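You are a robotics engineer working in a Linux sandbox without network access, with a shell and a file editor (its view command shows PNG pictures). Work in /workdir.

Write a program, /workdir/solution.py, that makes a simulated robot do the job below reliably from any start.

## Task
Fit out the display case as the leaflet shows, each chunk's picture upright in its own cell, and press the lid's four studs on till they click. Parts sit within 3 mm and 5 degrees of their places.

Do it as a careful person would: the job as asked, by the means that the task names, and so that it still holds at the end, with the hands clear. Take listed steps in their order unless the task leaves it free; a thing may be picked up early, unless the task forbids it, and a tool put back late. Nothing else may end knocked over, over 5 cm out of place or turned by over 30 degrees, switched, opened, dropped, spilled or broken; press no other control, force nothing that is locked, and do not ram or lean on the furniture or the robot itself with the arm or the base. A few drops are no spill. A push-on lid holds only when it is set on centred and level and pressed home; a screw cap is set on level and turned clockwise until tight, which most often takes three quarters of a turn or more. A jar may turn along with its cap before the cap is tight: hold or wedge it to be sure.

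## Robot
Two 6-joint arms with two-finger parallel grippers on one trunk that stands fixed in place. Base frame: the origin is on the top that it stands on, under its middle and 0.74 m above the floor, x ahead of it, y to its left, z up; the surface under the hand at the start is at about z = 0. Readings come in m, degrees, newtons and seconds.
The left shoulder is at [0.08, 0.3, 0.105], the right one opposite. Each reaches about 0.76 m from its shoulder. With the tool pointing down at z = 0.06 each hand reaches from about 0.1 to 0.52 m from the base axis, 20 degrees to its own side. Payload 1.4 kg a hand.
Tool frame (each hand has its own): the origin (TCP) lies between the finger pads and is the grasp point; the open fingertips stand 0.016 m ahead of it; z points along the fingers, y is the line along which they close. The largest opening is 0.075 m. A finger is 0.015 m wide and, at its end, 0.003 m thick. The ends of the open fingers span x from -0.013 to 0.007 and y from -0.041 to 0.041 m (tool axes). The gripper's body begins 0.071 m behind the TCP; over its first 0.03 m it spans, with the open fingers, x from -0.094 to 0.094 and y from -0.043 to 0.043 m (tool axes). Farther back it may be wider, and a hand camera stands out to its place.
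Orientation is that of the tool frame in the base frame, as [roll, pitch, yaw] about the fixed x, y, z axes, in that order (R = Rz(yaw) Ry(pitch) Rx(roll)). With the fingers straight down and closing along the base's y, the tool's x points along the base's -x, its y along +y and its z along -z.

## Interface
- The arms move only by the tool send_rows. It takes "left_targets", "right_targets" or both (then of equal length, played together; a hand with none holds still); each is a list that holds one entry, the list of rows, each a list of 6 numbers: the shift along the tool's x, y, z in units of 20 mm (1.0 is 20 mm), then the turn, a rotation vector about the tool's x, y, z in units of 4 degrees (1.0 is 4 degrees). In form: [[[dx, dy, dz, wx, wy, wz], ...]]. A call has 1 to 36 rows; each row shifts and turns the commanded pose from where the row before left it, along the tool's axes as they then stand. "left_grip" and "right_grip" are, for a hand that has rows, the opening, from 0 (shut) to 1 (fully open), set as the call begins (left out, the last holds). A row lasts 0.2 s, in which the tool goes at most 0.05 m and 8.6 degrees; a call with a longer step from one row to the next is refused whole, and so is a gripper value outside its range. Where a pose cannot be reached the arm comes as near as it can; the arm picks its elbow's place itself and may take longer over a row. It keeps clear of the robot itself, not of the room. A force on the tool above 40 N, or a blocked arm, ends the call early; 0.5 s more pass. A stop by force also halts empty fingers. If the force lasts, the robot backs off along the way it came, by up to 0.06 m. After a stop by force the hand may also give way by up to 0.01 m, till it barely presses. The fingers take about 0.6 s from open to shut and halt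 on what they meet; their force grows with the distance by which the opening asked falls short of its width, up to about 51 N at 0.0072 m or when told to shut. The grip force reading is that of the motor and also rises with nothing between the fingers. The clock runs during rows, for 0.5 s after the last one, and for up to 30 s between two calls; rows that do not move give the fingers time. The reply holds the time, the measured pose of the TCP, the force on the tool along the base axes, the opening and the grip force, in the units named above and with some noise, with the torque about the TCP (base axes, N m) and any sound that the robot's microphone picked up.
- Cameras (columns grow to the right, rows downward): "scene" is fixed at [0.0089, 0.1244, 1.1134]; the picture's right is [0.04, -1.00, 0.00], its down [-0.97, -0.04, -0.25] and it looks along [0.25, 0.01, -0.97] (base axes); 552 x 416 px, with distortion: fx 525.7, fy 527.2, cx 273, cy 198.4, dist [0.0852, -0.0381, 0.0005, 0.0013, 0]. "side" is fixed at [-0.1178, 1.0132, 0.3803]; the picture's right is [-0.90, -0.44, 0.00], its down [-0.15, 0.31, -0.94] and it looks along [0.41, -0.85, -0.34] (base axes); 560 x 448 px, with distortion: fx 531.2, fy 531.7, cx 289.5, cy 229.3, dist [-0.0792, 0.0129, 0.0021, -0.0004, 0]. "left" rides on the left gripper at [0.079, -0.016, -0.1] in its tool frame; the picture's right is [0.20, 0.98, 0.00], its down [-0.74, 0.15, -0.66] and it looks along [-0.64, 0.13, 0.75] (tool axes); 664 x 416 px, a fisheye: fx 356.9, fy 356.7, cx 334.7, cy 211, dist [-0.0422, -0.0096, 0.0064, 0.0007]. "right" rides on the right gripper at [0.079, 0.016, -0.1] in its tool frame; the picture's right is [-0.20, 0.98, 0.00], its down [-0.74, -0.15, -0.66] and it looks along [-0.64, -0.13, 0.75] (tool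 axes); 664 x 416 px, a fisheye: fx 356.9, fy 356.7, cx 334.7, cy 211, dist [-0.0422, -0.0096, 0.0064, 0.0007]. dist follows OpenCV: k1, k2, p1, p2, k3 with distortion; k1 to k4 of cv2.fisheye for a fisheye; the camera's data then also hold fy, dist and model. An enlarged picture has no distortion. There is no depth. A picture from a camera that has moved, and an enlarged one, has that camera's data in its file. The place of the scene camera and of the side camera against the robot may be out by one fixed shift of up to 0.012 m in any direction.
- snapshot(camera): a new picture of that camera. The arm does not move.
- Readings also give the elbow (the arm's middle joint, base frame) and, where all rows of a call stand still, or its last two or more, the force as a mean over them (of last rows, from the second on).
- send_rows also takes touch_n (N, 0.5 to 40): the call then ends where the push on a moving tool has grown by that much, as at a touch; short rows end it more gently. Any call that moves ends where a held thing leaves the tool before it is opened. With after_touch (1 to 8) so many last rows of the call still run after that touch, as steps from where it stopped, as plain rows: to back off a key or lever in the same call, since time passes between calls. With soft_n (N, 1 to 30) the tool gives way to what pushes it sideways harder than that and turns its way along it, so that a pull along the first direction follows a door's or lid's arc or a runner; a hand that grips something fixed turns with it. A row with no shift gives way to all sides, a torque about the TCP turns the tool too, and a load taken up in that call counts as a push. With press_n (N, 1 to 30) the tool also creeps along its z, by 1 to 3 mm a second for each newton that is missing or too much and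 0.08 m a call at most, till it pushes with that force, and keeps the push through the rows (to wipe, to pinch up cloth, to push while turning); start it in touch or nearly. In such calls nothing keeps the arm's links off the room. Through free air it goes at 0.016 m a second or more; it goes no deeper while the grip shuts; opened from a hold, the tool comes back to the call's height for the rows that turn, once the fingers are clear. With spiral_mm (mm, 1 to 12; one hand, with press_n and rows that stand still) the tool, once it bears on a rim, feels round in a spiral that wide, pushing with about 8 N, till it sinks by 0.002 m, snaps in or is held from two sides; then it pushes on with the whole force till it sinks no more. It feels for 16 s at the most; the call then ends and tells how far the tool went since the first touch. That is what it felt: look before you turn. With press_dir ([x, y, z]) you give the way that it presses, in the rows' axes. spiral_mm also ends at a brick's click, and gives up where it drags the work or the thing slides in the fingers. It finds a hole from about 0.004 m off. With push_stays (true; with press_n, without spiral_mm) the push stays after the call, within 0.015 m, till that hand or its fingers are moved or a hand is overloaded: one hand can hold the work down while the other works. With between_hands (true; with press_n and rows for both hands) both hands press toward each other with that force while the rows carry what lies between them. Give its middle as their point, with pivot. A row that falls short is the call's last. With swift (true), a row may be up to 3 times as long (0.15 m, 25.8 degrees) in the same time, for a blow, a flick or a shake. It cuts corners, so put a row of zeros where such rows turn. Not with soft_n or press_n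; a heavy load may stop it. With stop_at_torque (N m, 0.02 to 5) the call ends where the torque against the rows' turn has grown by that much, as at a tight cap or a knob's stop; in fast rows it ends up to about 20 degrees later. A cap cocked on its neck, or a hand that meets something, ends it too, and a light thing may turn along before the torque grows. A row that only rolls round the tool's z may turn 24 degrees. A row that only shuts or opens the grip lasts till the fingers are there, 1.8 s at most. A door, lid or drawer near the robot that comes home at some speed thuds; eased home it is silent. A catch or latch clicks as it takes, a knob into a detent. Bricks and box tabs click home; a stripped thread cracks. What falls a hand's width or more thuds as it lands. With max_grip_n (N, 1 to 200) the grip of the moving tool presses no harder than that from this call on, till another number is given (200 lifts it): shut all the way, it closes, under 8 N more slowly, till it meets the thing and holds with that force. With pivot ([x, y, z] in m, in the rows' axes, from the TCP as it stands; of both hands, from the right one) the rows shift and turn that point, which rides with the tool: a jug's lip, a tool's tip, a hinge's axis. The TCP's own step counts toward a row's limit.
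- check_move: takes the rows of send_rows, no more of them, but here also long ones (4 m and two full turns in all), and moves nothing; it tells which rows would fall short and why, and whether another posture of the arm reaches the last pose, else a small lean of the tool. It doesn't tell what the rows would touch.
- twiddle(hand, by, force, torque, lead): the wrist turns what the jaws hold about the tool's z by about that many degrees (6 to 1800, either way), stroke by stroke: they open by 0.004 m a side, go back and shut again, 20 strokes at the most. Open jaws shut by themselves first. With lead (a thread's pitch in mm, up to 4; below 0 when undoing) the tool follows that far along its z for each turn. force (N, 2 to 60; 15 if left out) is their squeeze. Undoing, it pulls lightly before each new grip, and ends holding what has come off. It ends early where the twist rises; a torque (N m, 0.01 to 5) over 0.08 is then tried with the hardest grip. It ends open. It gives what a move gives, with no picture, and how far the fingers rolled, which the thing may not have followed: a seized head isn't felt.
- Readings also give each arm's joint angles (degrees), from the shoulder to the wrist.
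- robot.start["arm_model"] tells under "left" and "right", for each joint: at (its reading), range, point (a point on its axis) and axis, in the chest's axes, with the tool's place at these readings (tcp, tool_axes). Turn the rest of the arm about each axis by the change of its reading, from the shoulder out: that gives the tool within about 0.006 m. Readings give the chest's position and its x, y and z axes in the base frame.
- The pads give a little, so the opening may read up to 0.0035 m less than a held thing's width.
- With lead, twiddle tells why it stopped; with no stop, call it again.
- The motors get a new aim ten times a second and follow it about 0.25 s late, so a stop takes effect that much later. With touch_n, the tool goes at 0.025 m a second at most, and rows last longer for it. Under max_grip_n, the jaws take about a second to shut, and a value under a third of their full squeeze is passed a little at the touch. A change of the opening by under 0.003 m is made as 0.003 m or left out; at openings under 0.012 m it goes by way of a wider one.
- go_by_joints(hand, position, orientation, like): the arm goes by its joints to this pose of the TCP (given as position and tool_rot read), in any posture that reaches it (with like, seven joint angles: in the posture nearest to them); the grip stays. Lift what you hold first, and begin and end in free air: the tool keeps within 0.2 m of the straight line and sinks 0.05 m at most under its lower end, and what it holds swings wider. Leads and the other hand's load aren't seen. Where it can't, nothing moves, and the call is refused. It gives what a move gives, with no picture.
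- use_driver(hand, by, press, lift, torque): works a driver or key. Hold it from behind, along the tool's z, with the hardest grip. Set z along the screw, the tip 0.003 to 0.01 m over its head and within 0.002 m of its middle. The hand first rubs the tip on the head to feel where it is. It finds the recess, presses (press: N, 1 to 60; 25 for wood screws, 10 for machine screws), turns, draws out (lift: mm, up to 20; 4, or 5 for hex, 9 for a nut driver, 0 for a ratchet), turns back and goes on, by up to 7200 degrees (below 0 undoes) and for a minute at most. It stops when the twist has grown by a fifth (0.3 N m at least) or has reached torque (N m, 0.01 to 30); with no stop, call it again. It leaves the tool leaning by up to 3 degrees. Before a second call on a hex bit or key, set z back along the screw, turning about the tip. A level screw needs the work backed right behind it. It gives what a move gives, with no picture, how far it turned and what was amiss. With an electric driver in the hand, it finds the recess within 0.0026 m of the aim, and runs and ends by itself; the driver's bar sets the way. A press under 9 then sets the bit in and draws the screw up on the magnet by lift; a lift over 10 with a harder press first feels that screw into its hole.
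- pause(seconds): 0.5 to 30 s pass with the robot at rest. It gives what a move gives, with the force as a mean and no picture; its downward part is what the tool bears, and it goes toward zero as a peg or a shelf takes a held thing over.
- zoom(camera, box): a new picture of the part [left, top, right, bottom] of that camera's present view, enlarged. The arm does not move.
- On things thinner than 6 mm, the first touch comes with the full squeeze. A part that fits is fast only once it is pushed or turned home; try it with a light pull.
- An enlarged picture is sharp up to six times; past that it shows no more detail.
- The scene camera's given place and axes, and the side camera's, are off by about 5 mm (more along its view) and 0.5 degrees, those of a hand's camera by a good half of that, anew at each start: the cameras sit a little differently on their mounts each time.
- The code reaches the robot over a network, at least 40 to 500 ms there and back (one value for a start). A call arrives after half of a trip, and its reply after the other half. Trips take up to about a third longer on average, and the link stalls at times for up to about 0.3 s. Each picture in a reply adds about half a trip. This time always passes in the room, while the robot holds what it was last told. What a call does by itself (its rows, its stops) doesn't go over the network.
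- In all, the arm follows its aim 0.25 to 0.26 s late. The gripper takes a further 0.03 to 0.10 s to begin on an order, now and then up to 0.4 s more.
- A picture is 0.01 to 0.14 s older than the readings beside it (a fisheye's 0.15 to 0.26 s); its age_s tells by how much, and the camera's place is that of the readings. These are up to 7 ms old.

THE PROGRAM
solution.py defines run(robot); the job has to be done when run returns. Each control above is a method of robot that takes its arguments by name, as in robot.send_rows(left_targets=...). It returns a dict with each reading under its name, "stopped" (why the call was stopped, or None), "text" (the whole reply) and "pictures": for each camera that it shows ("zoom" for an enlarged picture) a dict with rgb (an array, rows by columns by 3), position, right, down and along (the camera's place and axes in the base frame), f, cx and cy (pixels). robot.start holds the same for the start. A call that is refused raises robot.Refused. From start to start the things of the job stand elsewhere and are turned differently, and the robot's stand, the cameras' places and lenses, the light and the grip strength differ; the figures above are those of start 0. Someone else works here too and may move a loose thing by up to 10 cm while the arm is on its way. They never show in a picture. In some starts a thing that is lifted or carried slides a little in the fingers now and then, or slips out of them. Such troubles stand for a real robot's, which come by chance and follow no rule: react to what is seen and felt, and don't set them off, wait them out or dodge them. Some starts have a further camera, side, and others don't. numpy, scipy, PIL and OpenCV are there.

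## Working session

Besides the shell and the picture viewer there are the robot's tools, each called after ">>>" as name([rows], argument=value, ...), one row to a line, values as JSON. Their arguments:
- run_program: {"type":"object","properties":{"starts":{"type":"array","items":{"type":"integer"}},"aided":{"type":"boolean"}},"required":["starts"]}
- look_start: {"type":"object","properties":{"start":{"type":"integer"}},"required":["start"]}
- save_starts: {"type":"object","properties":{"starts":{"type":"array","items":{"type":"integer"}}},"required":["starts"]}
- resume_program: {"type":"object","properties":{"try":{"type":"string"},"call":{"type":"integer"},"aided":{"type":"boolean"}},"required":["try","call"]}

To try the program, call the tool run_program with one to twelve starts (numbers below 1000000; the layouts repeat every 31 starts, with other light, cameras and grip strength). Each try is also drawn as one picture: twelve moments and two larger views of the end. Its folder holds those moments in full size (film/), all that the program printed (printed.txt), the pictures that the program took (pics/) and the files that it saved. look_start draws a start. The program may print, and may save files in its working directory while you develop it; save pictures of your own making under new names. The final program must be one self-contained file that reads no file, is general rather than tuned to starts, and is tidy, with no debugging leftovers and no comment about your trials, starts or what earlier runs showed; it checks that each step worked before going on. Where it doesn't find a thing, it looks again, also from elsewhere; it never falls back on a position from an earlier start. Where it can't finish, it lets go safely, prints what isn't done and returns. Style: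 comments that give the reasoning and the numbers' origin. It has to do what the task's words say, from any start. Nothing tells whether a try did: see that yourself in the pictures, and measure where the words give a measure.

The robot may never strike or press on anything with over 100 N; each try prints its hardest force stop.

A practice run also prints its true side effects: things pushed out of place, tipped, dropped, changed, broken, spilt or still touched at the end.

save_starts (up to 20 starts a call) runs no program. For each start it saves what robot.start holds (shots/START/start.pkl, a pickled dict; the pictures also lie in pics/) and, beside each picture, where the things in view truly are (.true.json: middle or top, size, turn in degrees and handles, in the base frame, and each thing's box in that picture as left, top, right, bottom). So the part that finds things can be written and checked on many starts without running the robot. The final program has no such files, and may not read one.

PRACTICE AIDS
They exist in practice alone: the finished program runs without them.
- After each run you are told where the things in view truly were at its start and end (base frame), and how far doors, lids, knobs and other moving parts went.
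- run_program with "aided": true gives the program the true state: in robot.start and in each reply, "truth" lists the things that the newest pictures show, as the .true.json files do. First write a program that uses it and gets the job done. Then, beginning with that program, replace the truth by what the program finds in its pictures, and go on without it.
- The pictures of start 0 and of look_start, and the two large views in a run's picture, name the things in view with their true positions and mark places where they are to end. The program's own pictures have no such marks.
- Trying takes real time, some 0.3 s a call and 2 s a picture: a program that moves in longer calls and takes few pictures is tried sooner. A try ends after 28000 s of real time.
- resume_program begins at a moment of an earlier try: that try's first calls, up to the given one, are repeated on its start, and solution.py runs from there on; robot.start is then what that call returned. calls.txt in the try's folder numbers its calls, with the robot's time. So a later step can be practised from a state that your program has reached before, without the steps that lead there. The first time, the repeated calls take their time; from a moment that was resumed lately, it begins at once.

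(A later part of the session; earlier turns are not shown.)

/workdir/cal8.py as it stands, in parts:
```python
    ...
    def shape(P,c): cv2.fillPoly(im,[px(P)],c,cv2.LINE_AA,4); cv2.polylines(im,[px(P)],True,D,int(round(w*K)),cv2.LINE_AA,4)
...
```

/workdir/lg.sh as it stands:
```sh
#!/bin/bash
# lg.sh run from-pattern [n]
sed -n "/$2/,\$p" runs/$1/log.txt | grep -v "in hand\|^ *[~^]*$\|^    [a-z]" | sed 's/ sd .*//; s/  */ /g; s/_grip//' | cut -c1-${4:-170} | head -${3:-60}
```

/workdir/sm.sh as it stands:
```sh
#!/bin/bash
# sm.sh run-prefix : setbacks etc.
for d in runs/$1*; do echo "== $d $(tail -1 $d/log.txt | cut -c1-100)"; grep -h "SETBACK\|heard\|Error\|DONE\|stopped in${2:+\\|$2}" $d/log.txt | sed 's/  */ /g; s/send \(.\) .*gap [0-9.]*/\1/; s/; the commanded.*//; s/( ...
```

>>> run_program(starts=[0,2,6,7,9,10,12,13,14,15,22,25], aided=true)

```text
start 0: the program ran to its end; ended at 1106 s after 584 calls; force stops 0; side effects: none; picture: runs/028_start0/film.png
truly, at the start (base frame, m): display case middle [0.363, 0.103, 0.024], turned -176.0 degrees; long divider middle [0.249, 0.432, 0.019], turned -110.0 degrees; short divider middle [0.159, 0.465, 0.019], turned -110.0 degrees; short divider middle [0.189, 0.454, 0.019], turned -110.0 degrees; short divider middle [0.219, 0.443, 0.019], turned -110.0 degrees; red painted chunk middle [0.191, 0.226, 0.01], turned -88.0 degrees; yellow painted chunk middle [0.093, 0.0, 0.01], turned 175.0 degrees; blue painted chunk middle [0.348, -0.129, 0.01], turned 149.0 degrees; pink painted chunk middle [0.434, 0.325, 0.01], turned 30.0 degrees; green painted chunk middle [0.15, -0.174, 0.01], turned 97.0 degrees; black painted chunk middle [0.329, -0.037, 0.01], turned 19.0 degrees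; orange painted chunk middle [0.321, -0.21, 0.01], turned -28.0 degrees; purple painted chunk middle [0.228, -0.159, 0.01], turned 4.0 degrees; clear lid middle [0.559, -0.132, 0.012], turned -2.0 degrees; press stud middle [0.098, 0.561, 0.008], turned 155.0 degrees; press stud middle [0.407, 0.451, 0.008], turned -112.0 degrees
truly, at the end (base frame, m): display case middle [0.365, 0.103, 0.024], turned -176.0 degrees; long divider middle [0.365, 0.103, 0.022], turned -176.0 degrees; short divider middle [0.297, 0.099, 0.022], turned 94.0 degrees; short divider middle [0.433, 0.108, 0.022], turned 94.0 degrees; short divider middle [0.365, 0.103, 0.022], turned 94.0 degrees; red painted chunk middle [0.468, 0.078, 0.018], turned -177.0 degrees; yellow painted chunk middle [0.401, 0.074, 0.018], turned -178.0 degrees; blue painted chunk middle [0.332, 0.07, 0.018], turned -177.0 degrees; pink painted chunk middle [0.266, 0.066, 0.018], turned -176.0 degrees; green painted chunk middle [0.463, 0.14, 0.018], turned -177.0 degrees; black painted chunk middle [0.396, 0.137, 0.018], turned -176.0 degrees; orange painted chunk middle [0.329, 0.132, 0.018], turned -176.0 degrees; purple painted chunk middle [0.262, 0.128, 0.018], turned -176.0 degrees; clear lid middle [0.366, 0.103, 0.048], turned 4.0 degrees; press stud middle [0.222, 0.159, 0.048], turned 41.0 degrees; press stud middle [0.23, 0.029, 0.048], turned 176.0 degrees
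The display case is fitted out and its studs have clicked.

start 2: the program ran to its end; ended at 1042 s after 468 calls; force stops 0; side effects: none; picture: runs/028_start2/film.png
truly, at the start (base frame, m): display case middle [0.325, -0.19, 0.024], turned 101.0 degrees; long divider middle [0.336, 0.135, 0.019], turned -72.0 degrees; short divider middle [0.245, 0.105, 0.019], turned -72.0 degrees; short divider middle [0.275, 0.115, 0.019], turned -72.0 degrees; short divider middle [0.306, 0.125, 0.019], turned -72.0 degrees; red painted chunk middle [0.277, -0.436, 0.01], turned -55.0 degrees; yellow painted chunk middle [0.095, -0.608, 0.01], turned -172.0 degrees; blue painted chunk middle [0.333, -0.546, 0.01], turned -15.0 degrees; pink painted chunk middle [0.177, -0.464, 0.01], turned 157.0 degrees; green painted chunk middle [0.125, -0.353, 0.01], turned 84.0 degrees; black painted chunk middle [0.468, -0.327, 0.01], turned 15.0 degrees; orange painted chunk middle [0.521, -0.574, 0.01], turned -161.0 degrees; purple painted chunk middle [0.436, -0.656, 0.01], turned 129.0 degrees; clear lid middle [0.529, -0.454, 0.012], turned -177.0 degrees; press stud middle [0.218, 0.009, 0.008], turned 19.0 degrees; press stud middle [0.141, -0.047, 0.008], turned -63.0 degrees
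truly, at the end (base frame, m): display case middle [0.325, -0.19, 0.024], turned 101.0 degrees; long divider middle [0.324, -0.19, 0.022], turned -79.0 degrees; short divider middle [0.311, -0.124, 0.022], turned -169.0 degrees; short divider middle [0.337, -0.257, 0.022], turned -169.0 degrees; short divider middle [0.324, -0.19, 0.022], turned -169.0 degrees; red painted chunk middle [0.313, -0.297, 0.018], turned 101.0 degrees; yellow painted chunk middle [0.3, -0.229, 0.018], turned 101.0 degrees; blue painted chunk middle [0.287, -0.162, 0.018], turned 101.0 degrees; pink painted chunk middle [0.274, -0.097, 0.018], turned 101.0 degrees; green painted chunk middle [0.125, -0.353, 0.01], turned 84.0 degrees; black painted chunk middle [0.468, -0.327, 0.01], turned 15.0 degrees; orange painted chunk middle [0.521, -0.574, 0.01], turned -161.0 degrees; purple painted chunk middle [0.436, -0.656, 0.01], turned 129.0 degrees; clear lid middle [0.529, -0.454, 0.012], turned -177.0 degrees; press stud middle [0.218, 0.009, 0.008], turned 19.0 degrees; press stud middle [0.141, -0.047, 0.008], turned -63.0 degrees
Giving up: no grip on the green chunk served.
Not fitted: green chunk, black chunk, orange chunk, purple chunk, lid, stud 1, stud 2, stud 3, stud 4

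start 6: the program ran to its end; ended at 1591 s after 612 calls; force stops 0; side effects: case stud3 is still touched; picture: runs/028_start6/film.png
truly, at the start (base frame, m): display case middle [0.24, 0.172, 0.024], turned -79.0 degrees; long divider middle [0.246, 0.568, 0.019], turned -86.0 degrees; short divider middle [0.151, 0.561, 0.019], turned -86.0 degrees; short divider middle [0.182, 0.563, 0.019], turned -86.0 degrees; short divider middle [0.214, 0.565, 0.019], turned -86.0 degrees; red painted chunk middle [0.383, 0.125, 0.01], turned -144.0 degrees; yellow painted chunk middle [0.279, -0.261, 0.01], turned 84.0 degrees; blue painted chunk middle [0.262, -0.089, 0.01], turned -117.0 degrees; pink painted chunk middle [0.113, -0.167, 0.01], turned 172.0 degrees; green painted chunk middle [0.182, -0.077, 0.01], turned 175.0 degrees; black painted chunk middle [0.276, -0.167, 0.01], turned -37.0 degrees; orange painted chunk middle [0.187, -0.156, 0.01], turned -32.0 degrees; purple painted chunk middle [0.013, 0.087, 0.01], turned -63.0 degrees; clear lid middle [0.477, -0.178, 0.012], turned -58.0 degrees; press stud middle [0.007, 0.364, 0.008], turned -113.0 degrees; press stud middle [0.403, 0.49, 0.008], turned 106.0 degrees
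truly, at the end (base frame, m): display case middle [0.24, 0.171, 0.024], turned -80.0 degrees; long divider middle [0.24, 0.171, 0.022], turned 100.0 degrees; short divider middle [0.252, 0.104, 0.022], turned -169.0 degrees; short divider middle [0.227, 0.237, 0.022], turned -169.0 degrees; short divider middle [0.24, 0.171, 0.022], turned -169.0 degrees; red painted chunk middle [0.252, 0.277, 0.018], turned -79.0 degrees; yellow painted chunk middle [0.264, 0.209, 0.018], turned -79.0 degrees; blue painted chunk middle [0.276, 0.143, 0.018], turned -79.0 degrees; pink painted chunk middle [0.289, 0.077, 0.018], turned -79.0 degrees; green painted chunk middle [0.191, 0.266, 0.018], turned -79.0 degrees; black painted chunk middle [0.204, 0.199, 0.018], turned -80.0 degrees; orange painted chunk middle [0.216, 0.132, 0.018], turned -79.0 degrees; purple painted chunk middle [0.228, 0.066, 0.018], turned -79.0 degrees; clear lid middle [0.24, 0.172, 0.048], turned -80.0 degrees; press stud middle [0.007, 0.364, 0.008], turned -113.0 degrees; press stud middle [0.329, 0.046, 0.048], turned -169.0 degrees

start 7: the program ran to its end; ended at 1036 s after 545 calls; force stops 0; side effects: none; picture: runs/028_start7/film.png
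truly, at the start (base frame, m): display case middle [0.348, 0.169, 0.024], turned -94.0 degrees; long divider middle [0.221, 0.484, 0.019], turned -100.0 degrees; short divider middle [0.126, 0.5, 0.019], turned -100.0 degrees; short divider middle [0.158, 0.495, 0.019], turned -100.0 degrees; short divider middle [0.189, 0.489, 0.019], turned -100.0 degrees; red painted chunk middle [0.311, -0.186, 0.01], turned -4.0 degrees; yellow painted chunk middle [0.132, -0.041, 0.01], turned -69.0 degrees; blue painted chunk middle [0.206, -0.11, 0.01], turned 154.0 degrees; pink painted chunk middle [0.372, -0.208, 0.01], turned -61.0 degrees; green painted chunk middle [0.481, 0.054, 0.01], turned -34.0 degrees; black painted chunk middle [0.482, 0.216, 0.01], turned -120.0 degrees; orange painted chunk middle [0.364, -0.064, 0.01], turned 119.0 degrees; purple painted chunk middle [0.229, -0.036, 0.01], turned -69.0 degrees; clear lid middle [0.581, -0.163, 0.012], turned 65.0 degrees; press stud middle [0.44, 0.464, 0.008], turned 92.0 degrees; press stud middle [0.428, 0.381, 0.008], turned 123.0 degrees
truly, at the end (base frame, m): display case middle [0.347, 0.168, 0.024], turned -94.0 degrees; long divider middle [0.346, 0.169, 0.022], turned -94.0 degrees; short divider middle [0.341, 0.101, 0.022], turned 176.0 degrees; short divider middle [0.351, 0.236, 0.022], turned 176.0 degrees; short divider middle [0.346, 0.168, 0.022], turned 176.0 degrees; red painted chunk middle [0.385, 0.267, 0.018], turned -95.0 degrees; yellow painted chunk middle [0.378, 0.201, 0.018], turned -94.0 degrees; blue painted chunk middle [0.376, 0.132, 0.018], turned -94.0 degrees; pink painted chunk middle [0.37, 0.065, 0.018], turned -93.0 degrees; green painted chunk middle [0.325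, 0.273, 0.018], turned -94.0 degrees; black painted chunk middle [0.319, 0.205, 0.018], turned -94.0 degrees; orange painted chunk middle [0.314, 0.137, 0.018], turned -94.0 degrees; purple painted chunk middle [0.307, 0.07, 0.018], turned -94.0 degrees; clear lid middle [0.347, 0.169, 0.048], turned 86.0 degrees; press stud middle [0.292, 0.312, 0.048], turned -2.0 degrees; press stud middle [0.401, 0.025, 0.048], turned 102.0 degrees
The display case is fitted out and its studs have clicked.

start 9: the program ran to its end; ended at 846 s after 477 calls; force stops 0; side effects: none; picture: runs/028_start9/film.png
truly, at the start (base frame, m): display case middle [0.352, 0.199, 0.024], turned -83.0 degrees; long divider middle [0.346, 0.532, 0.019], turned -78.0 degrees; short divider middle [0.253, 0.512, 0.019], turned -78.0 degrees; short divider middle [0.284, 0.519, 0.019], turned -78.0 degrees; short divider middle [0.315, 0.525, 0.019], turned -78.0 degrees; red painted chunk middle [0.387, -0.015, 0.01], turned -121.0 degrees; yellow painted chunk middle [0.18, 0.19, 0.01], turned -90.0 degrees; blue painted chunk middle [0.26, 0.002, 0.01], turned -40.0 degrees; pink painted chunk middle [0.238, -0.177, 0.01], turned -151.0 degrees; green painted chunk middle [0.094, -0.17, 0.01], turned -129.0 degrees; black painted chunk middle [0.132, 0.127, 0.01], turned -24.0 degrees; orange painted chunk middle [0.114, -0.024, 0.01], turned -92.0 degrees; purple painted chunk middle [0.276, -0.061, 0.01], turned 107.0 degrees; clear lid middle [0.539, -0.143, 0.012], turned -73.0 degrees; press stud middle [0.437, 0.456, 0.008], turned 0.0 degrees; press stud middle [0.255, 0.386, 0.008], turned -151.0 degrees
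truly, at the end (base frame, m): display case middle [0.351, 0.199, 0.024], turned -83.0 degrees; long divider middle [0.351, 0.199, 0.022], turned -83.0 degrees; short divider middle [0.358, 0.132, 0.022], turned -173.0 degrees; short divider middle [0.344, 0.267, 0.022], turned -173.0 degrees; short divider middle [0.351, 0.199, 0.022], turned -173.0 degrees; red painted chunk middle [0.37, 0.304, 0.018], turned -84.0 degrees; yellow painted chunk middle [0.377, 0.237, 0.018], turned -84.0 degrees; blue painted chunk middle [0.386, 0.168, 0.018], turned -84.0 degrees; pink painted chunk middle [0.392, 0.102, 0.018], turned -83.0 degrees; green painted chunk middle [0.307, 0.296, 0.018], turned -84.0 degrees; black painted chunk middle [0.317, 0.231, 0.018], turned -84.0 degrees; orange painted chunk middle [0.324, 0.162, 0.018], turned -84.0 degrees; purple painted chunk middle [0.332, 0.095, 0.018], turned -83.0 degrees; clear lid middle [0.35, 0.198, 0.048], turned 97.0 degrees; press stud middle [0.431, 0.069, 0.048], turned -38.0 degrees; press stud middle [0.302, 0.054, 0.048], turned 126.0 degrees
The display case is fitted out and its studs have clicked.

start 10: the program ran to its end; ended at 1067 s after 484 calls; force stops 0; side effects: none; picture: runs/028_start10/film.png
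truly, at the start (base frame, m): display case middle [0.338, 0.161, 0.024], turned -93.0 degrees; long divider middle [0.328, 0.471, 0.019], turned -93.0 degrees; short divider middle [0.232, 0.477, 0.019], turned -93.0 degrees; short divider middle [0.264, 0.475, 0.019], turned -93.0 degrees; short divider middle [0.296, 0.473, 0.019], turned -93.0 degrees; red painted chunk middle [0.473, 0.069, 0.01], turned -49.0 degrees; yellow painted chunk middle [0.184, 0.235, 0.01], turned 14.0 degrees; blue painted chunk middle [0.409, -0.384, 0.01], turned -171.0 degrees; pink painted chunk middle [0.146, 0.007, 0.01], turned 156.0 degrees; green painted chunk middle [0.287, -0.026, 0.01], turned -91.0 degrees; black painted chunk middle [0.457, 0.167, 0.01], turned 95.0 degrees; orange painted chunk middle [0.257, -0.161, 0.01], turned 19.0 degrees; purple painted chunk middle [0.248, -0.293, 0.01], turned 61.0 degrees; clear lid middle [0.546, -0.193, 0.012], turned 45.0 degrees; press stud middle [0.23, 0.283, 0.008], turned 69.0 degrees; press stud middle [0.433, 0.37, 0.008], turned -120.0 degrees
truly, at the end (base frame, m): display case middle [0.337, 0.161, 0.024], turned -93.0 degrees; long divider middle [0.337, 0.161, 0.022], turned -93.0 degrees; short divider middle [0.334, 0.093, 0.022], turned 177.0 degrees; short divider middle [0.34, 0.229, 0.022], turned 177.0 degrees; short divider middle [0.337, 0.161, 0.022], turned 177.0 degrees; red painted chunk middle [0.372, 0.26, 0.018], turned -93.0 degrees; yellow painted chunk middle [0.369, 0.193, 0.018], turned -93.0 degrees; blue painted chunk middle [0.368, 0.125, 0.018], turned -92.0 degrees; pink painted chunk middle [0.363, 0.058, 0.018], turned -92.0 degrees; green painted chunk middle [0.311, 0.264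, 0.018], turned -93.0 degrees; black painted chunk middle [0.307, 0.197, 0.018], turned -93.0 degrees; orange painted chunk middle [0.304, 0.128, 0.018], turned -92.0 degrees; purple painted chunk middle [0.302, 0.061, 0.018], turned -92.0 degrees; clear lid middle [0.338, 0.162, 0.048], turned 87.0 degrees; press stud middle [0.266, 0.025, 0.048], turned -22.0 degrees; press stud middle [0.408, 0.297, 0.048], turned 149.0 degrees
The display case is fitted out and its studs have clicked.

start 12: the program ran to its end; ended at 1079 s after 579 calls; force stops 0; side effects: none; picture: runs/028_start12/film.png
truly, at the start (base frame, m): display case middle [0.367, 0.193, 0.024], turned -76.0 degrees; long divider middle [0.227, 0.39, 0.019], turned -95.0 degrees; short divider middle [0.131, 0.398, 0.019], turned -95.0 degrees; short divider middle [0.163, 0.395, 0.019], turned -95.0 degrees; short divider middle [0.195, 0.392, 0.019], turned -95.0 degrees; red painted chunk middle [0.129, 0.079, 0.01], turned -90.0 degrees; yellow painted chunk middle [0.135, 0.146, 0.01], turned 35.0 degrees; blue painted chunk middle [0.31, -0.043, 0.01], turned 79.0 degrees; pink painted chunk middle [0.139, 0.251, 0.01], turned -70.0 degrees; green painted chunk middle [0.214, -0.148, 0.01], turned -29.0 degrees; black painted chunk middle [0.308, -0.214, 0.01], turned -22.0 degrees; orange painted chunk middle [0.241, -0.017, 0.01], turned 83.0 degrees; purple painted chunk middle [0.186, -0.063, 0.01], turned 57.0 degrees; clear lid middle [0.622, -0.146, 0.012], turned -100.0 degrees; press stud middle [0.397, 0.658, 0.008], turned -110.0 degrees; press stud middle [0.43, 0.434, 0.008], turned 120.0 degrees
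truly, at the end (base frame, m): display case middle [0.367, 0.194, 0.024], turned -77.0 degrees; long divider middle [0.366, 0.194, 0.022], turned -77.0 degrees; short divider middle [0.382, 0.128, 0.022], turned 14.0 degrees; short divider middle [0.351, 0.26, 0.022], turned -167.0 degrees; short divider middle [0.366, 0.194, 0.022], turned -167.0 degrees; red painted chunk middle [0.374, 0.301, 0.018], turned -76.0 degrees; yellow painted chunk middle [0.389, 0.234, 0.018], turned -77.0 degrees; blue painted chunk middle [0.404, 0.169, 0.018], turned -77.0 degrees; pink painted chunk middle [0.42, 0.102, 0.018], turned -76.0 degrees; green painted chunk middle [0.313, 0.287, 0.018], turned -76.0 degrees; black painted chunk middle [0.329, 0.22, 0.018], turned -76.0 degrees; orange painted chunk middle [0.344, 0.153, 0.018], turned -76.0 degrees; purple painted chunk middle [0.359, 0.088, 0.018], turned -76.0 degrees; clear lid middle [0.367, 0.195, 0.048], turned -77.0 degrees; press stud middle [0.336, 0.044, 0.048], turned -67.0 degrees; press stud middle [0.271, 0.314, 0.048], turned 43.0 degrees
The display case is fitted out and its studs have clicked.

start 13: the program ran to its end; ended at 1279 s after 621 calls; force stops 0; side effects: none; picture: runs/028_start13/film.png
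truly, at the start (base frame, m): display case middle [0.343, 0.207, 0.024], turned -88.0 degrees; long divider middle [0.369, 0.514, 0.019], turned -101.0 degrees; short divider middle [0.275, 0.532, 0.019], turned -101.0 degrees; short divider middle [0.306, 0.526, 0.019], turned -101.0 degrees; short divider middle [0.337, 0.52, 0.019], turned -101.0 degrees; red painted chunk middle [0.151, -0.252, 0.01], turned -113.0 degrees; yellow painted chunk middle [0.221, 0.032, 0.01], turned -150.0 degrees; blue painted chunk middle [0.401, -0.007, 0.01], turned 36.0 degrees; pink painted chunk middle [0.323, -0.002, 0.01], turned -105.0 degrees; green painted chunk middle [0.302, -0.293, 0.01], turned 9.0 degrees; black painted chunk middle [0.455, 0.058, 0.01], turned -8.0 degrees; orange painted chunk middle [0.219, -0.197, 0.01], turned 34.0 degrees; purple painted chunk middle [0.16, 0.217, 0.01], turned 88.0 degrees; clear lid middle [0.485, -0.135, 0.012], turned -3.0 degrees; press stud middle [0.486, 0.375, 0.008], turned 109.0 degrees; press stud middle [0.452, 0.282, 0.008], turned 49.0 degrees
truly, at the end (base frame, m): display case middle [0.342, 0.209, 0.024], turned -88.0 degrees; long divider middle [0.342, 0.209, 0.022], turned -88.0 degrees; short divider middle [0.344, 0.141, 0.022], turned -178.0 degrees; short divider middle [0.34, 0.277, 0.022], turned -178.0 degrees; short divider middle [0.342, 0.209, 0.022], turned -178.0 degrees; red painted chunk middle [0.371, 0.312, 0.018], turned -89.0 degrees; yellow painted chunk middle [0.371, 0.244, 0.018], turned -88.0 degrees; blue painted chunk middle [0.374, 0.175, 0.018], turned -88.0 degrees; pink painted chunk middle [0.375, 0.109, 0.018], turned -88.0 degrees; green painted chunk middle [0.308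, 0.31, 0.018], turned -88.0 degrees; black painted chunk middle [0.31, 0.243, 0.018], turned -89.0 degrees; orange painted chunk middle [0.312, 0.174, 0.018], turned -88.0 degrees; purple painted chunk middle [0.313, 0.107, 0.018], turned -88.0 degrees; clear lid middle [0.342, 0.209, 0.048], turned 92.0 degrees; press stud middle [0.403, 0.35, 0.048], turned 170.0 degrees; press stud middle [0.411, 0.072, 0.048], turned -42.0 degrees
The display case is fitted out and its studs have clicked.

start 14: the program ran to its end; ended at 1283 s after 561 calls; force stops 0; side effects: none; picture: runs/028_start14/film.png
truly, at the start (base frame, m): display case middle [0.272, 0.114, 0.024], turned -171.0 degrees; long divider middle [0.344, 0.558, 0.019], turned -100.0 degrees; short divider middle [0.249, 0.575, 0.019], turned -100.0 degrees; short divider middle [0.281, 0.569, 0.019], turned -100.0 degrees; short divider middle [0.312, 0.564, 0.019], turned -100.0 degrees; red painted chunk middle [0.116, -0.187, 0.01], turned 157.0 degrees; yellow painted chunk middle [0.325, -0.289, 0.01], turned -47.0 degrees; blue painted chunk middle [0.288, -0.071, 0.01], turned 102.0 degrees; pink painted chunk middle [0.182, -0.135, 0.01], turned 158.0 degrees; green painted chunk middle [0.153, -0.283, 0.01], turned -39.0 degrees; black painted chunk middle [0.277, -0.126, 0.01], turned -93.0 degrees; orange painted chunk middle [0.204, -0.044, 0.01], turned 148.0 degrees; purple painted chunk middle [0.259, 0.29, 0.01], turned -89.0 degrees; clear lid middle [0.546, -0.145, 0.012], turned 155.0 degrees; press stud middle [0.325, 0.315, 0.008], turned -9.0 degrees; press stud middle [0.425, 0.266, 0.008], turned -1.0 degrees
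truly, at the end (base frame, m): display case middle [0.272, 0.114, 0.024], turned -171.0 degrees; long divider middle [0.272, 0.114, 0.022], turned -171.0 degrees; short divider middle [0.205, 0.104, 0.022], turned 99.0 degrees; short divider middle [0.339, 0.125, 0.022], turned 99.0 degrees; short divider middle [0.272, 0.114, 0.022], turned 99.0 degrees; red painted chunk middle [0.377, 0.099, 0.018], turned -172.0 degrees; yellow painted chunk middle [0.311, 0.089, 0.018], turned -171.0 degrees; blue painted chunk middle [0.244, 0.079, 0.018], turned -171.0 degrees; pink painted chunk middle [0.175, 0.068, 0.018], turned -171.0 degrees; green painted chunk middle [0.368, 0.159, 0.018], turned -172.0 degrees; black painted chunk middle [0.3, 0.149, 0.018], turned -171.0 degrees; orange painted chunk middle [0.234, 0.139, 0.018], turned -171.0 degrees; purple painted chunk middle [0.167, 0.129, 0.018], turned -171.0 degrees; clear lid middle [0.272, 0.115, 0.048], turned -172.0 degrees; press stud middle [0.125, 0.157, 0.048], turned -76.0 degrees; press stud middle [0.4, 0.199, 0.048], turned -22.0 degrees
The display case is fitted out and its studs have clicked.

start 15: the program ran to its end; ended at 1234 s after 624 calls; force stops 0; side effects: none; picture: runs/028_start15/film.png
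truly, at the start (base frame, m): display case middle [0.34, 0.2, 0.024], turned -90.0 degrees; long divider middle [0.45, 0.526, 0.019], turned -101.0 degrees; short divider middle [0.356, 0.545, 0.019], turned -101.0 degrees; short divider middle [0.387, 0.539, 0.019], turned -101.0 degrees; short divider middle [0.419, 0.533, 0.019], turned -101.0 degrees; red painted chunk middle [0.315, -0.134, 0.01], turned 93.0 degrees; yellow painted chunk middle [0.334, -0.36, 0.01], turned -108.0 degrees; blue painted chunk middle [0.12, 0.083, 0.01], turned -125.0 degrees; pink painted chunk middle [0.459, 0.124, 0.01], turned 147.0 degrees; green painted chunk middle [0.274, -0.287, 0.01], turned 130.0 degrees; black painted chunk middle [0.099, 0.159, 0.01], turned -60.0 degrees; orange painted chunk middle [0.308, -0.016, 0.01], turned -162.0 degrees; purple painted chunk middle [0.464, 0.222, 0.01], turned 122.0 degrees; clear lid middle [0.529, -0.13, 0.012], turned -29.0 degrees; press stud middle [0.248, 0.653, 0.008], turned 52.0 degrees; press stud middle [0.456, 0.325, 0.008], turned 77.0 degrees
truly, at the end (base frame, m): display case middle [0.34, 0.198, 0.024], turned -90.0 degrees; long divider middle [0.339, 0.198, 0.022], turned 90.0 degrees; short divider middle [0.339, 0.13, 0.022], turned -180.0 degrees; short divider middle [0.34, 0.267, 0.022], turned -180.0 degrees; short divider middle [0.339, 0.198, 0.022], turned -180.0 degrees; red painted chunk middle [0.371, 0.301, 0.018], turned -90.0 degrees; yellow painted chunk middle [0.372, 0.23, 0.018], turned 8.0 degrees; blue painted chunk middle [0.37, 0.164, 0.018], turned -90.0 degrees; pink painted chunk middle [0.37, 0.096, 0.018], turned -90.0 degrees; green painted chunk middle [0.307, 0.3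, 0.018], turned -91.0 degrees; black painted chunk middle [0.309, 0.234, 0.018], turned -90.0 degrees; orange painted chunk middle [0.309, 0.165, 0.018], turned -90.0 degrees; purple painted chunk middle [0.308, 0.096, 0.018], turned -90.0 degrees; clear lid middle [0.34, 0.199, 0.048], turned 90.0 degrees; press stud middle [0.274, 0.337, 0.048], turned 142.0 degrees; press stud middle [0.405, 0.059, 0.048], turned -178.0 degrees
The display case is fitted out and its studs have clicked.

start 22: the program ran to its end; ended at 1203 s after 579 calls; force stops 0; side effects: none; picture: runs/028_start22/film.png
truly, at the start (base frame, m): display case middle [0.233, -0.118, 0.024], turned 107.0 degrees; long divider middle [0.32, 0.235, 0.019], turned -90.0 degrees; short divider middle [0.224, 0.235, 0.019], turned -90.0 degrees; short divider middle [0.256, 0.235, 0.019], turned -90.0 degrees; short divider middle [0.288, 0.235, 0.019], turned -90.0 degrees; red painted chunk middle [0.319, -0.649, 0.01], turned -67.0 degrees; yellow painted chunk middle [0.169, -0.488, 0.01], turned 144.0 degrees; blue painted chunk middle [0.187, -0.642, 0.01], turned -128.0 degrees; pink painted chunk middle [0.3, -0.463, 0.01], turned 2.0 degrees; green painted chunk middle [0.52, -0.304, 0.01], turned -99.0 degrees; black painted chunk middle [0.403, -0.263, 0.01], turned -121.0 degrees; orange painted chunk middle [0.323, -0.4, 0.01], turned 0.0 degrees; purple painted chunk middle [0.407, -0.1, 0.01], turned -45.0 degrees; clear lid middle [0.506, -0.544, 0.012], turned 122.0 degrees; press stud middle [0.087, 0.103, 0.008], turned 179.0 degrees; press stud middle [0.577, 0.275, 0.008], turned -14.0 degrees
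truly, at the end (base frame, m): display case middle [0.233, -0.119, 0.024], turned 106.0 degrees; long divider middle [0.233, -0.119, 0.022], turned -74.0 degrees; short divider middle [0.214, -0.054, 0.022], turned -164.0 degrees; short divider middle [0.252, -0.184, 0.022], turned 16.0 degrees; short divider middle [0.233, -0.119, 0.022], turned -164.0 degrees; red painted chunk middle [0.232, -0.225, 0.018], turned 106.0 degrees; yellow painted chunk middle [0.211, -0.161, 0.018], turned 106.0 degrees; blue painted chunk middle [0.193, -0.096, 0.018], turned 106.0 degrees; pink painted chunk middle [0.174, -0.031, 0.018], turned 106.0 degrees; green painted chunk middle [0.291, -0.208, 0.018], turned 106.0 degrees; black painted chunk middle [0.272, -0.144, 0.018], turned 106.0 degrees; orange painted chunk middle [0.253, -0.078, 0.018], turned 106.0 degrees; purple painted chunk middle [0.233, -0.012, 0.018], turned 106.0 degrees; clear lid middle [0.233, -0.119, 0.048], turned 106.0 degrees; press stud middle [0.256, 0.033, 0.048], turned 13.0 degrees; press stud middle [0.132, -0.004, 0.048], turned -164.0 degrees
The display case is fitted out and its studs have clicked.

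start 25: the program ran to its end; ended at 1002 s after 535 calls; force stops 0; side effects: none; picture: runs/028_start25/film.png
truly, at the start (base frame, m): display case middle [0.359, 0.214, 0.024], turned -95.0 degrees; long divider middle [0.262, 0.529, 0.019], turned -106.0 degrees; short divider middle [0.169, 0.555, 0.019], turned -106.0 degrees; short divider middle [0.2, 0.547, 0.019], turned -106.0 degrees; short divider middle [0.231, 0.538, 0.019], turned -106.0 degrees; red painted chunk middle [0.141, -0.176, 0.01], turned 51.0 degrees; yellow painted chunk middle [0.206, 0.145, 0.01], turned 113.0 degrees; blue painted chunk middle [0.211, -0.2, 0.01], turned -79.0 degrees; pink painted chunk middle [0.093, 0.005, 0.01], turned 0.0 degrees; green painted chunk middle [0.259, -0.033, 0.01], turned 44.0 degrees; black painted chunk middle [0.315, -0.107, 0.01], turned 78.0 degrees; orange painted chunk middle [0.184, -0.276, 0.01], turned -27.0 degrees; purple painted chunk middle [0.229, -0.094, 0.01], turned -145.0 degrees; clear lid middle [0.468, -0.124, 0.012], turned -81.0 degrees; press stud middle [0.634, 0.599, 0.008], turned -45.0 degrees; press stud middle [0.501, 0.328, 0.008], turned -156.0 degrees
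truly, at the end (base frame, m): display case middle [0.358, 0.214, 0.024], turned -95.0 degrees; long divider middle [0.358, 0.214, 0.022], turned -95.0 degrees; short divider middle [0.352, 0.146, 0.022], turned 175.0 degrees; short divider middle [0.364, 0.281, 0.022], turned 175.0 degrees; short divider middle [0.358, 0.214, 0.022], turned 175.0 degrees; red painted chunk middle [0.398, 0.312, 0.018], turned -95.0 degrees; yellow painted chunk middle [0.393, 0.245, 0.018], turned -95.0 degrees; blue painted chunk middle [0.385, 0.178, 0.018], turned -95.0 degrees; pink painted chunk middle [0.379, 0.11, 0.018], turned -95.0 degrees; green painted chunk middle [0.338, 0.318, 0.018], turned -95.0 degrees; black painted chunk middle [0.33, 0.252, 0.018], turned -96.0 degrees; orange painted chunk middle [0.325, 0.183, 0.018], turned -95.0 degrees; purple painted chunk middle [0.318, 0.115, 0.018], turned -95.0 degrees; clear lid middle [0.359, 0.214, 0.048], turned -95.0 degrees; press stud middle [0.281, 0.081, 0.048], turned -170.0 degrees; press stud middle [0.411, 0.069, 0.048], turned 156.0 degrees
The display case is fitted out and its studs have clicked.
```

```bash
cd /workdir; cat /tmp/t3.txt; ./sm.sh 028 "" 30 | grep -v "heard: snap"
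```

```text
== 16 miss []
== 17 miss []
  long divider at [0.303 0.208 0.004] taking 0.00 direct 2.79 left tilt 0 [0.22 0.07]
== 18 miss []
  NONE stud 3 [0.636 0.511]
== 19 miss ['rack', 'red chunk', 'yellow chunk', 'blue chunk', 'pink chunk', 'green chunk', 'black chunk', 'orange chunk']
  NONE long divider [0. 0.]
  NONE short divider 1 [ 0.    -0.032]
  NONE short divider 2 [ 0.    -0.064]
== 20 miss []
== 21 miss []
  lid at [ 0.526 -0.176 -0.   ] taking 0.52 direct 4.96 right tilt 15 [ 0.255 -0.07 ]
== 23 miss ['stud 4']
  lid at [ 0.531 -0.149 -0.   ] taking 0.83 direct 3.85 right tilt 20 [ 0.255 -0.105]
== 24 miss ['black chunk', 'orange chunk']
== 25 miss []
  lid at [ 0.458 -0.13  -0.   ] taking 0.11 direct 3.80 right tilt 5 [ 0.255 -0.105]
  stud 4 at [ 0.625  0.591 -0.   ] taking 4.18 direct 6.28 left tilt 45 None
== 26 miss []
== 27 miss []
== 28 miss []
  NONE stud 4 [0.128 0.264]
== 29 miss ['stud 4']
  lid at [ 0.554 -0.085 -0.   ] taking 1.30 direct 5.55 right tilt 25 [ 0.255 -0.07 ]
== 30 miss []
== runs/028_start0 1793 574 DONE
 212 32 l stopped in row 5 (left hand): the held thing left the tool
 212 32 SETBACK#1 the left arm was held up @ install place fetch take withdraw move follow
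 886 274 r stopped in row 8 (right hand): the held thing left the tool
 886 274 SETBACK#2 the right arm was held up @ install place fetch take withdraw move follow
1092 360 SETBACK#3 the purple chunk does not sit in its place @ install place check_seated
1450 483 SETBACK#4 the stud 2 did not click @ install press_home
1793 574 DONE
== runs/028_start10 1757 478 DONE
 892 232 SETBACK#1 the black chunk was not where it had been @ install place fetch take sight_part sight
1418 377 l stopped in row 7 (left hand): it sank and bears again, or is held from two sides
1757 478 DONE
== runs/028_start12 1827 561 DONE
1827 561 DONE
== runs/028_start13 2162 608 DONE
 868 200 SETBACK#1 the yellow chunk was not where it had been @ install place fetch take sight_part sight expect
1670 469 SETBACK#2 the stud 1 does not sit in its place @ install place check_seated
2162 608 DONE
== runs/028_start14 1867 546 DONE
1131 299 SETBACK#1 the black chunk does not sit in its place @ install place check_seated
1769 517 SETBACK#2 the stud 4 was not where it had been @ install place fetch take sight_part sight
1867 546 DONE
== runs/028_start15 1907 617 DONE
 557 124 SETBACK#1 the red chunk was not where it had been @ install place fetch take sight_part sight
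 640 157 SETBACK#2 the red chunk does not sit in its place @ install place check_seated
 794 220 SETBACK#3 the yellow chunk does not sit in its place @ install place check_seated
1907 617 DONE
== runs/028_start2 1718 212 DONE
 548 127 SETBACK#1 the red chunk was not where it had been @ install place fetch take sight_part sight
 774 211 SETBACK#2 no grip on the green chunk served @ install place fetch
1718 212 DONE
== runs/028_start22 1901 563 DONE
1901 563 DONE
== runs/028_start25 1573 527 DONE
1134 352 l stopped in row 6 (left hand): the held thing left the tool
1134 352 SETBACK#1 the left arm was held up @ install place fetch take withdraw move follow
1450 480 SETBACK#2 the case was not where it had been @ install place bring see_both sight
1573 527 DONE
== runs/028_start6 
 705 149 SETBACK#1 the yellow chunk was not where it had been @ install place fetch take sight_part sight expect
1195 312 SETBACK#2 no clear way for the left arm @ install place fetch put_down travel route
1195 312 SETBACK#3 the purple chunk cannot be fitted as it is held @ install place bring
1997 475 SETBACK#4 the stud 2 did not go over its pin @ install place click_on
2284 525 SETBACK#5 the stud 2 does not sit in its place @ install place check_seated
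 try: _run(robot); log('DONE')
 if time.time()-_st['t0']>LIMIT: raise TimeoutError('too long')
TimeoutError: too long
== runs/028_start7 1760 537 DONE
1678 508 SETBACK#1 the stud 4 was not where it had been @ install place fetch take sight_part sight
1760 537 DONE
== runs/028_start9 1474 463 DONE
1474 463 DONE
```

```bash
cd /workdir && cat src/50_kin.py src/55_hand.py; ./lg.sh 028_start2 "plan green" 12 150; grep "plan stud\|refused\|plan purple" runs/028_start6/log.txt | cut -c1-150 | head -30
```

```text
# ---------------------------------------------------------------- the arm's kinematics
# Lengths and ranges are those of robot.start["arm_model"]. My six joints: swing about the
# upright, three pitches (shoulder, elbow, wrist), the wrist's sideways lean, and the roll.

BASES = {"left": np.array([0.06, 0.3, 0.105]), "right": np.array([0.06, -0.3, 0.105])}
SHOULDER, UPPER_ARM, FOREARM, FOREARM_BEND, WRIST_LINK = 0.02, 0.264, 0.2522, 13.76 * DEG, 0.074
WRIST_TO_TCP = np.array([0.0445, 0.0, 0.166])
LOWEST = np.array([-148, -88, 2, -88, -88, -118]) * DEG
HIGHEST = np.array([148, 118, 175, 88, 88, 118]) * DEG


def about(axis, angles):
    """Rotation matrices about x, y or z (0, 1, 2) for an array of angles."""
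    R = np.zeros(np.shape(angles) + (3, 3))
    i, j = (axis + 1) % 3, (axis + 2) % 3
    R[..., axis, axis] = 1
    R[..., i, i] = R[..., j, j] = np.cos(angles)
    R[..., j, i] = np.sin(angles)
    R[..., i, j] = -R[..., j, i]
    return R


def skeleton(side, q):
    """Shoulder, elbow, forearm's end and wrist centre (... x 4 x 3) at joint angles q (... x 6)."""
    pitch = np.cumsum(q[..., 1:4], -1) - [0, FOREARM_BEND, 0]
    links = np.stack([np.sin(pitch), 0 * pitch, np.cos(pitch)], -1) * [[UPPER_ARM], [FOREARM], [WRIST_LINK]]
    points = np.cumsum(np.concatenate([0 * links[..., :1, :] + [SHOULDER, 0, 0], links], -2), -2)
    return BASES[side] + points @ about(2, -q[..., 0])


def tool_pose(side, q):
    T = np.zeros(q.shape[:-1] + (4, 4))
    T[..., :3, :3] = about(2, q[..., 0]) @ about(1, q[..., 1:4].sum(-1)) @ about(0, q[..., 4]) @ about(2, q[..., 5])
    T[..., :3, 3] = skeleton(side, q)[..., 3, :] + T[..., :3, :3] @ WRIST_TO_TCP
    T[..., 3, 3] = 1
    return T


def joints_for(side, T, beyond=np.nan):
    """Joint angles, elbow up, for tool poses (... x 4 x 4). Past the arm's length, the cosine of its bend is beyond."""
    wrist = T[..., :3, 3] - T[..., :3, :3] @ WRIST_TO_TCP - BASES[side]
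    swing = np.arctan2(wrist[..., 1], wrist[..., 0])
    R = about(2, -swing) @ T[..., :3, :3]
    pitch = np.arctan2(R[..., 0, 2], R[..., 2, 2]) % (2 * np.pi)
    lean = -np.arcsin(np.clip(R[..., 1, 2], -1, 1))
    roll = np.arctan2(R[..., 1, 0], R[..., 1, 1])
    out = np.hypot(wrist[..., 0], wrist[..., 1]) - SHOULDER - WRIST_LINK * np.sin(pitch)
    up = wrist[..., 2] - WRIST_LINK * np.cos(pitch)
    cosine = (out ** 2 + up ** 2 - UPPER_ARM ** 2 - FOREARM ** 2) / (2 * UPPER_ARM * FOREARM)
    bend = np.arccos(np.where(np.abs(cosine) < 1, cosine, beyond))
    shoulder = np.arctan2(out, up) - np.arctan2(FOREARM * np.sin(bend), UPPER_ARM + FOREARM * np.cos(bend))
    elbow = bend + FOREARM_BEND
    return np.stack([swing, shoulder, elbow, pitch - shoulder - elbow, lean, roll], -1)


# ---------------------------------------------------------------- the hand
# Tool frame, millimetres. A finger's edge toward the camera is straight; the other one slants.
# Each level: z, x of the slanting edge, thickness.

FINGER_LEVELS = [(15.5, -5.5, 3), (-12, -31, 8), (-34, -51, 17), (-47, -92, 23), (-55, -92, 26)]
FINGER_EDGE, WIDEST = 7, 0.075
MOUNTS = {"left": nudge([0.079, -0.016, -0.1, -0.5997, -0.488, 1.3039]),        # the cameras, as designed
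          "right": nudge([0.079, 0.016, -0.1, -0.515, -0.6326, 1.69])}


def finger_corners(gap, side, extra=0.0):
    """A finger's four corners at each level, grown by extra millimetres."""
    inner = gap / 2 / MM
    return np.array([box((x - 1.4 * extra, FINGER_EDGE + extra),
                         (side * (inner - extra / 2), side * (inner + thickness + extra)), (z + extra,))
                     for z, x, thickness in FINGER_LEVELS])


@functools.lru_cache(None)
def hand_shape(gap):
    pieces = [box((-95, 10), (-50, 50), (-86, -51)), box((-75, -14), (-30, 30), (-190, -86)),
              box((66, 104), (-34, 34), (-128, -93)), box((-14, 70), (-22, 22), (-140, -105))]
    for side in -1, 1:
        levels = finger_corners(gap, side, 1.2)
        pieces += [np.vstack(pair) for pair in zip(levels, levels[1:])]
    return Shape([(points, HIDING) for points in pieces])


def hand_balls(side, gap):
    """The hand as balls (x, y, z, radius): bare points on the fingers' ends, with room to spare elsewhere."""
    balls = [(0.085, MOUNTS[side][1, 3], -0.11, 0.019), (0.05, 0, -0.12, 0.016), (0.015, 0, -0.125, 0.016)]
    balls += [(x, y, -0.069, 0.024) for x in (-0.08, -0.043, -0.006) for y in (-0.033, 0, 0.033)]
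    balls += [(-0.0445, 0, z, 0.036) for z in (-0.11, -0.14, -0.17)]
    for finger in -1, 1:
        levels = finger_corners(gap, finger)
        for k, radius, count in (0, 0.0, 7), (1, 2 * MM, 3), (2, 5 * MM, 3):
            points = np.linspace(levels[k], levels[k + 1], count)[k > 0:].reshape(-1, 3)
            balls += [(*point, radius) for point in points]
    return np.array(balls)


def limb_balls(side, q):
    """Upper arm, forearm and wrist motors as balls: centres (... x n x 3) and radii."""
    joints = skeleton(side, q)
    motor = joints[..., 3, :] + (about(2, q[..., 0]) @ about(1, q[..., 1:4].sum(-1)))[..., 0] * -0.065
    shares = np.array([[0.6, 0.4, 0], [0.4, 0.6, 0], [0.2, 0.8, 0], [0, 1, 0], [0, 0.7, 0.3], [0, 0.35, 0.65], [0, 0, 1]])
    centres = [shares @ joints[..., :3, :], motor[..., None, :], (motor + joints[..., 2, :] - joints[..., 3, :])[..., None, :]]
    return np.concatenate(centres, -2), np.array([0.036, 0.036, 0.04, 0.07, 0.06, 0.05, 0.045, 0.045, 0.025])


class FingerOutline:
    """The open fingers as their own camera sees them; fitting it tells how the camera sits on the hand."""

    roughness = Shape.roughness

    def __init__(self, gap):
        g = gap / 2 / MM
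        strokes = [((7, g + 20.34, -42), (7, g + 10.32, -18)), ((7, g + 6.81, -7), (7, g + 3.44, 12)),
                   ((7, g + 2.2, 15.48), (7, g + 0.5, 15.48)), ((-10.32, g, 10), (-38.51, g + 1.5, -22))]
        one = np.vstack([line(np.array(a) * MM, np.array(b) * MM, pitch * MM)
                         for (a, b), pitch in zip(strokes, (1.9, 1.4, 0.4, 1.9))])
        self.edges = np.vstack([one, one * [1, -1, 1, 1, -1, 1]])
        self.steps = np.outer(np.repeat([1, -1], len(one)), [-0.05, -0.2, 0.6])

    def outline(self, picture, T, others):
        _, uv, normal = edge_pixels(picture, T, self.edges)
        keep = picture.inside(uv)
        return self.edges[keep, :3], normal[keep], self.steps[keep]


 752 211 plan green chunk at [ 0.14 -0.35 0. ] taking 2.61 direct inf right tilt 20 [ 0.22 -0.31]
 753 211 refused right [-64.04 -10.45 145.99 61.89 -9.98 28.92]
 753 211 plan green chunk at [ 0.14 -0.35 0. ] taking 9.23 direct inf right tilt 20 [ 0.22 -0.35]
 754 211 refused right [-64.04 -10.45 145.99 61.89 -9.98 28.92]
 754 211 plan green chunk at [ 0.14 -0.35 0. ] taking 10.32 direct inf right tilt 30 [ 0.22 -0.35]
 755 211 refused right [-67.86 1.31 142.27 63.72 -12.95 23.48]
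 755 211 plan green chunk at [ 0.14 -0.35 0. ] taking 16.62 direct inf right tilt 20 [ 0.22 -0.35]
 756 211 refused right [-64.04 -10.45 145.99 61.89 -9.98 28.92]
 757 211 plan green chunk at [ 0.14 -0.35 0. ] taking 17.67 direct inf right tilt 30 [ 0.22 -0.35]
 757 211 refused right [-67.86 1.31 142.27 63.72 -12.95 23.48]
 758 211 plan green chunk at [ 0.14 -0.35 0. ] taking 24.01 direct inf right tilt 20 [ 0.22 -0.35]
 758 211 refused right [-64.04 -10.45 145.99 61.89 -9.98 28.92]
1165 303 plan purple chunk at [0.01 0.09 0.  ] taking 0.90 direct inf left tilt 20 [ 0.22 -0.07]
1241 319 plan purple chunk at [0.18 0.41 0.  ] taking 0.50 direct 0.77 left tilt 0 None
1588 392 plan stud 1 at [ 0.39  0.5  -0.  ] taking 0.00 direct 0.00 left tilt 0 None
1699 424 plan stud 2 at [ 0.3   0.49 -0.  ] taking 0.00 direct 0.00 left tilt 0 None
2284 525 plan stud 2 at [0.26 0.33 0.04] taking 0.00 direct 0.00 left tilt 4 None
```

```bash
cd /workdir && grep -h "plan pink\|refused" runs/028_start12/log.txt | cut -c1-150 | head; grep -h "plan red\|refused" runs/028_start13/log.txt | cut -c1-150 | head -5; grep -h "plan green\|refused" runs/028_start14/log.txt | cut -c1-150 | head -5; grep -m2 -h "out of reach" runs/027_start17/log.txt | cut -c70-600; ls exp; grep -l check_move exp/*; grep -h "refused" runs/02[0278]*/log.txt | sed 's/.*refused//; s/  */ /g' | sort -u | wc -l
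```

```text
 769 212 plan pink chunk at [0.13 0.25 0.  ] taking 2.75 direct inf left tilt 25 [0.18 0.25]
 805 225 plan pink chunk at [0.19 0.25 0.  ] taking 0.56 direct 0.83 left tilt 5 None
 753 155 plan red chunk at [ 0.14 -0.25  0.  ] taking 0.91 direct inf right tilt 10 [ 0.22 -0.07]
 785 170 plan red chunk at [ 0.22 -0.07  0.  ] taking 0.55 direct 0.83 left tilt 5 None
1273 362 refused left [-54.1  -23.4  147.53  55.87   0.    37.86]
 630 122 refused left [-81.84  38.41  77.47  42.28  12.46  28.28]
 633 123 refused left [-79.82  31.38  91.94  26.18  18.06  27.75]
 637 124 refused right [ 36.29 -22.02 149.16  58.07  -8.54  58.44]
 977 241 plan green chunk at [ 0.14 -0.28  0.  ] taking 0.66 direct inf right tilt 15 [ 0.29 -0.03]
1014 254 plan green chunk at [ 0.29 -0.03  0.  ] taking 0.50 direct 0.75 left tilt 0 None
0.0522  right hand out of reach, approached as far as the arm can: row 2 (row 2: the arm would meet the robot's body; short by 0.006 m and 0.0 degrees)
0.0522  right hand out of reach, approached as far as the arm can: row 1 (row 1: the arm would meet the robot's body; short by 0.005 m and 0.0 degrees)
base.py
e1.py
e2.py
e3.py
e4.py
e5.py
e6.py
e7.py
e8.py
e9.py
trace.py
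exp/e1.py
exp/e6.py
416
```

```bash
cd /workdir && ls runs/028_start2/film | head -20; python -c "
import cv2,glob,numpy as np
ims=[cv2.imread(sorted(glob.glob(f'shots/{s}/pics/*scene.png'))[0]) for s in (2,6,28)]
ims=[cv2.resize(i,None,fx=520/i.shape[1],fy=520/i.shape[1]) for i in ims]; h=min(i.shape[0] for i in ims)
cv2.imwrite('v/a.png',np.hstack([i[-h:] for i in ims]))"
```

```text
00_0s.png
01_51s.png
02_76s.png
03_120s.png
04_180s.png
05_259s.png
06_332s.png
07_461s.png
08_632s.png
09_819s.png
10_912s.png
11_1042s.png
```

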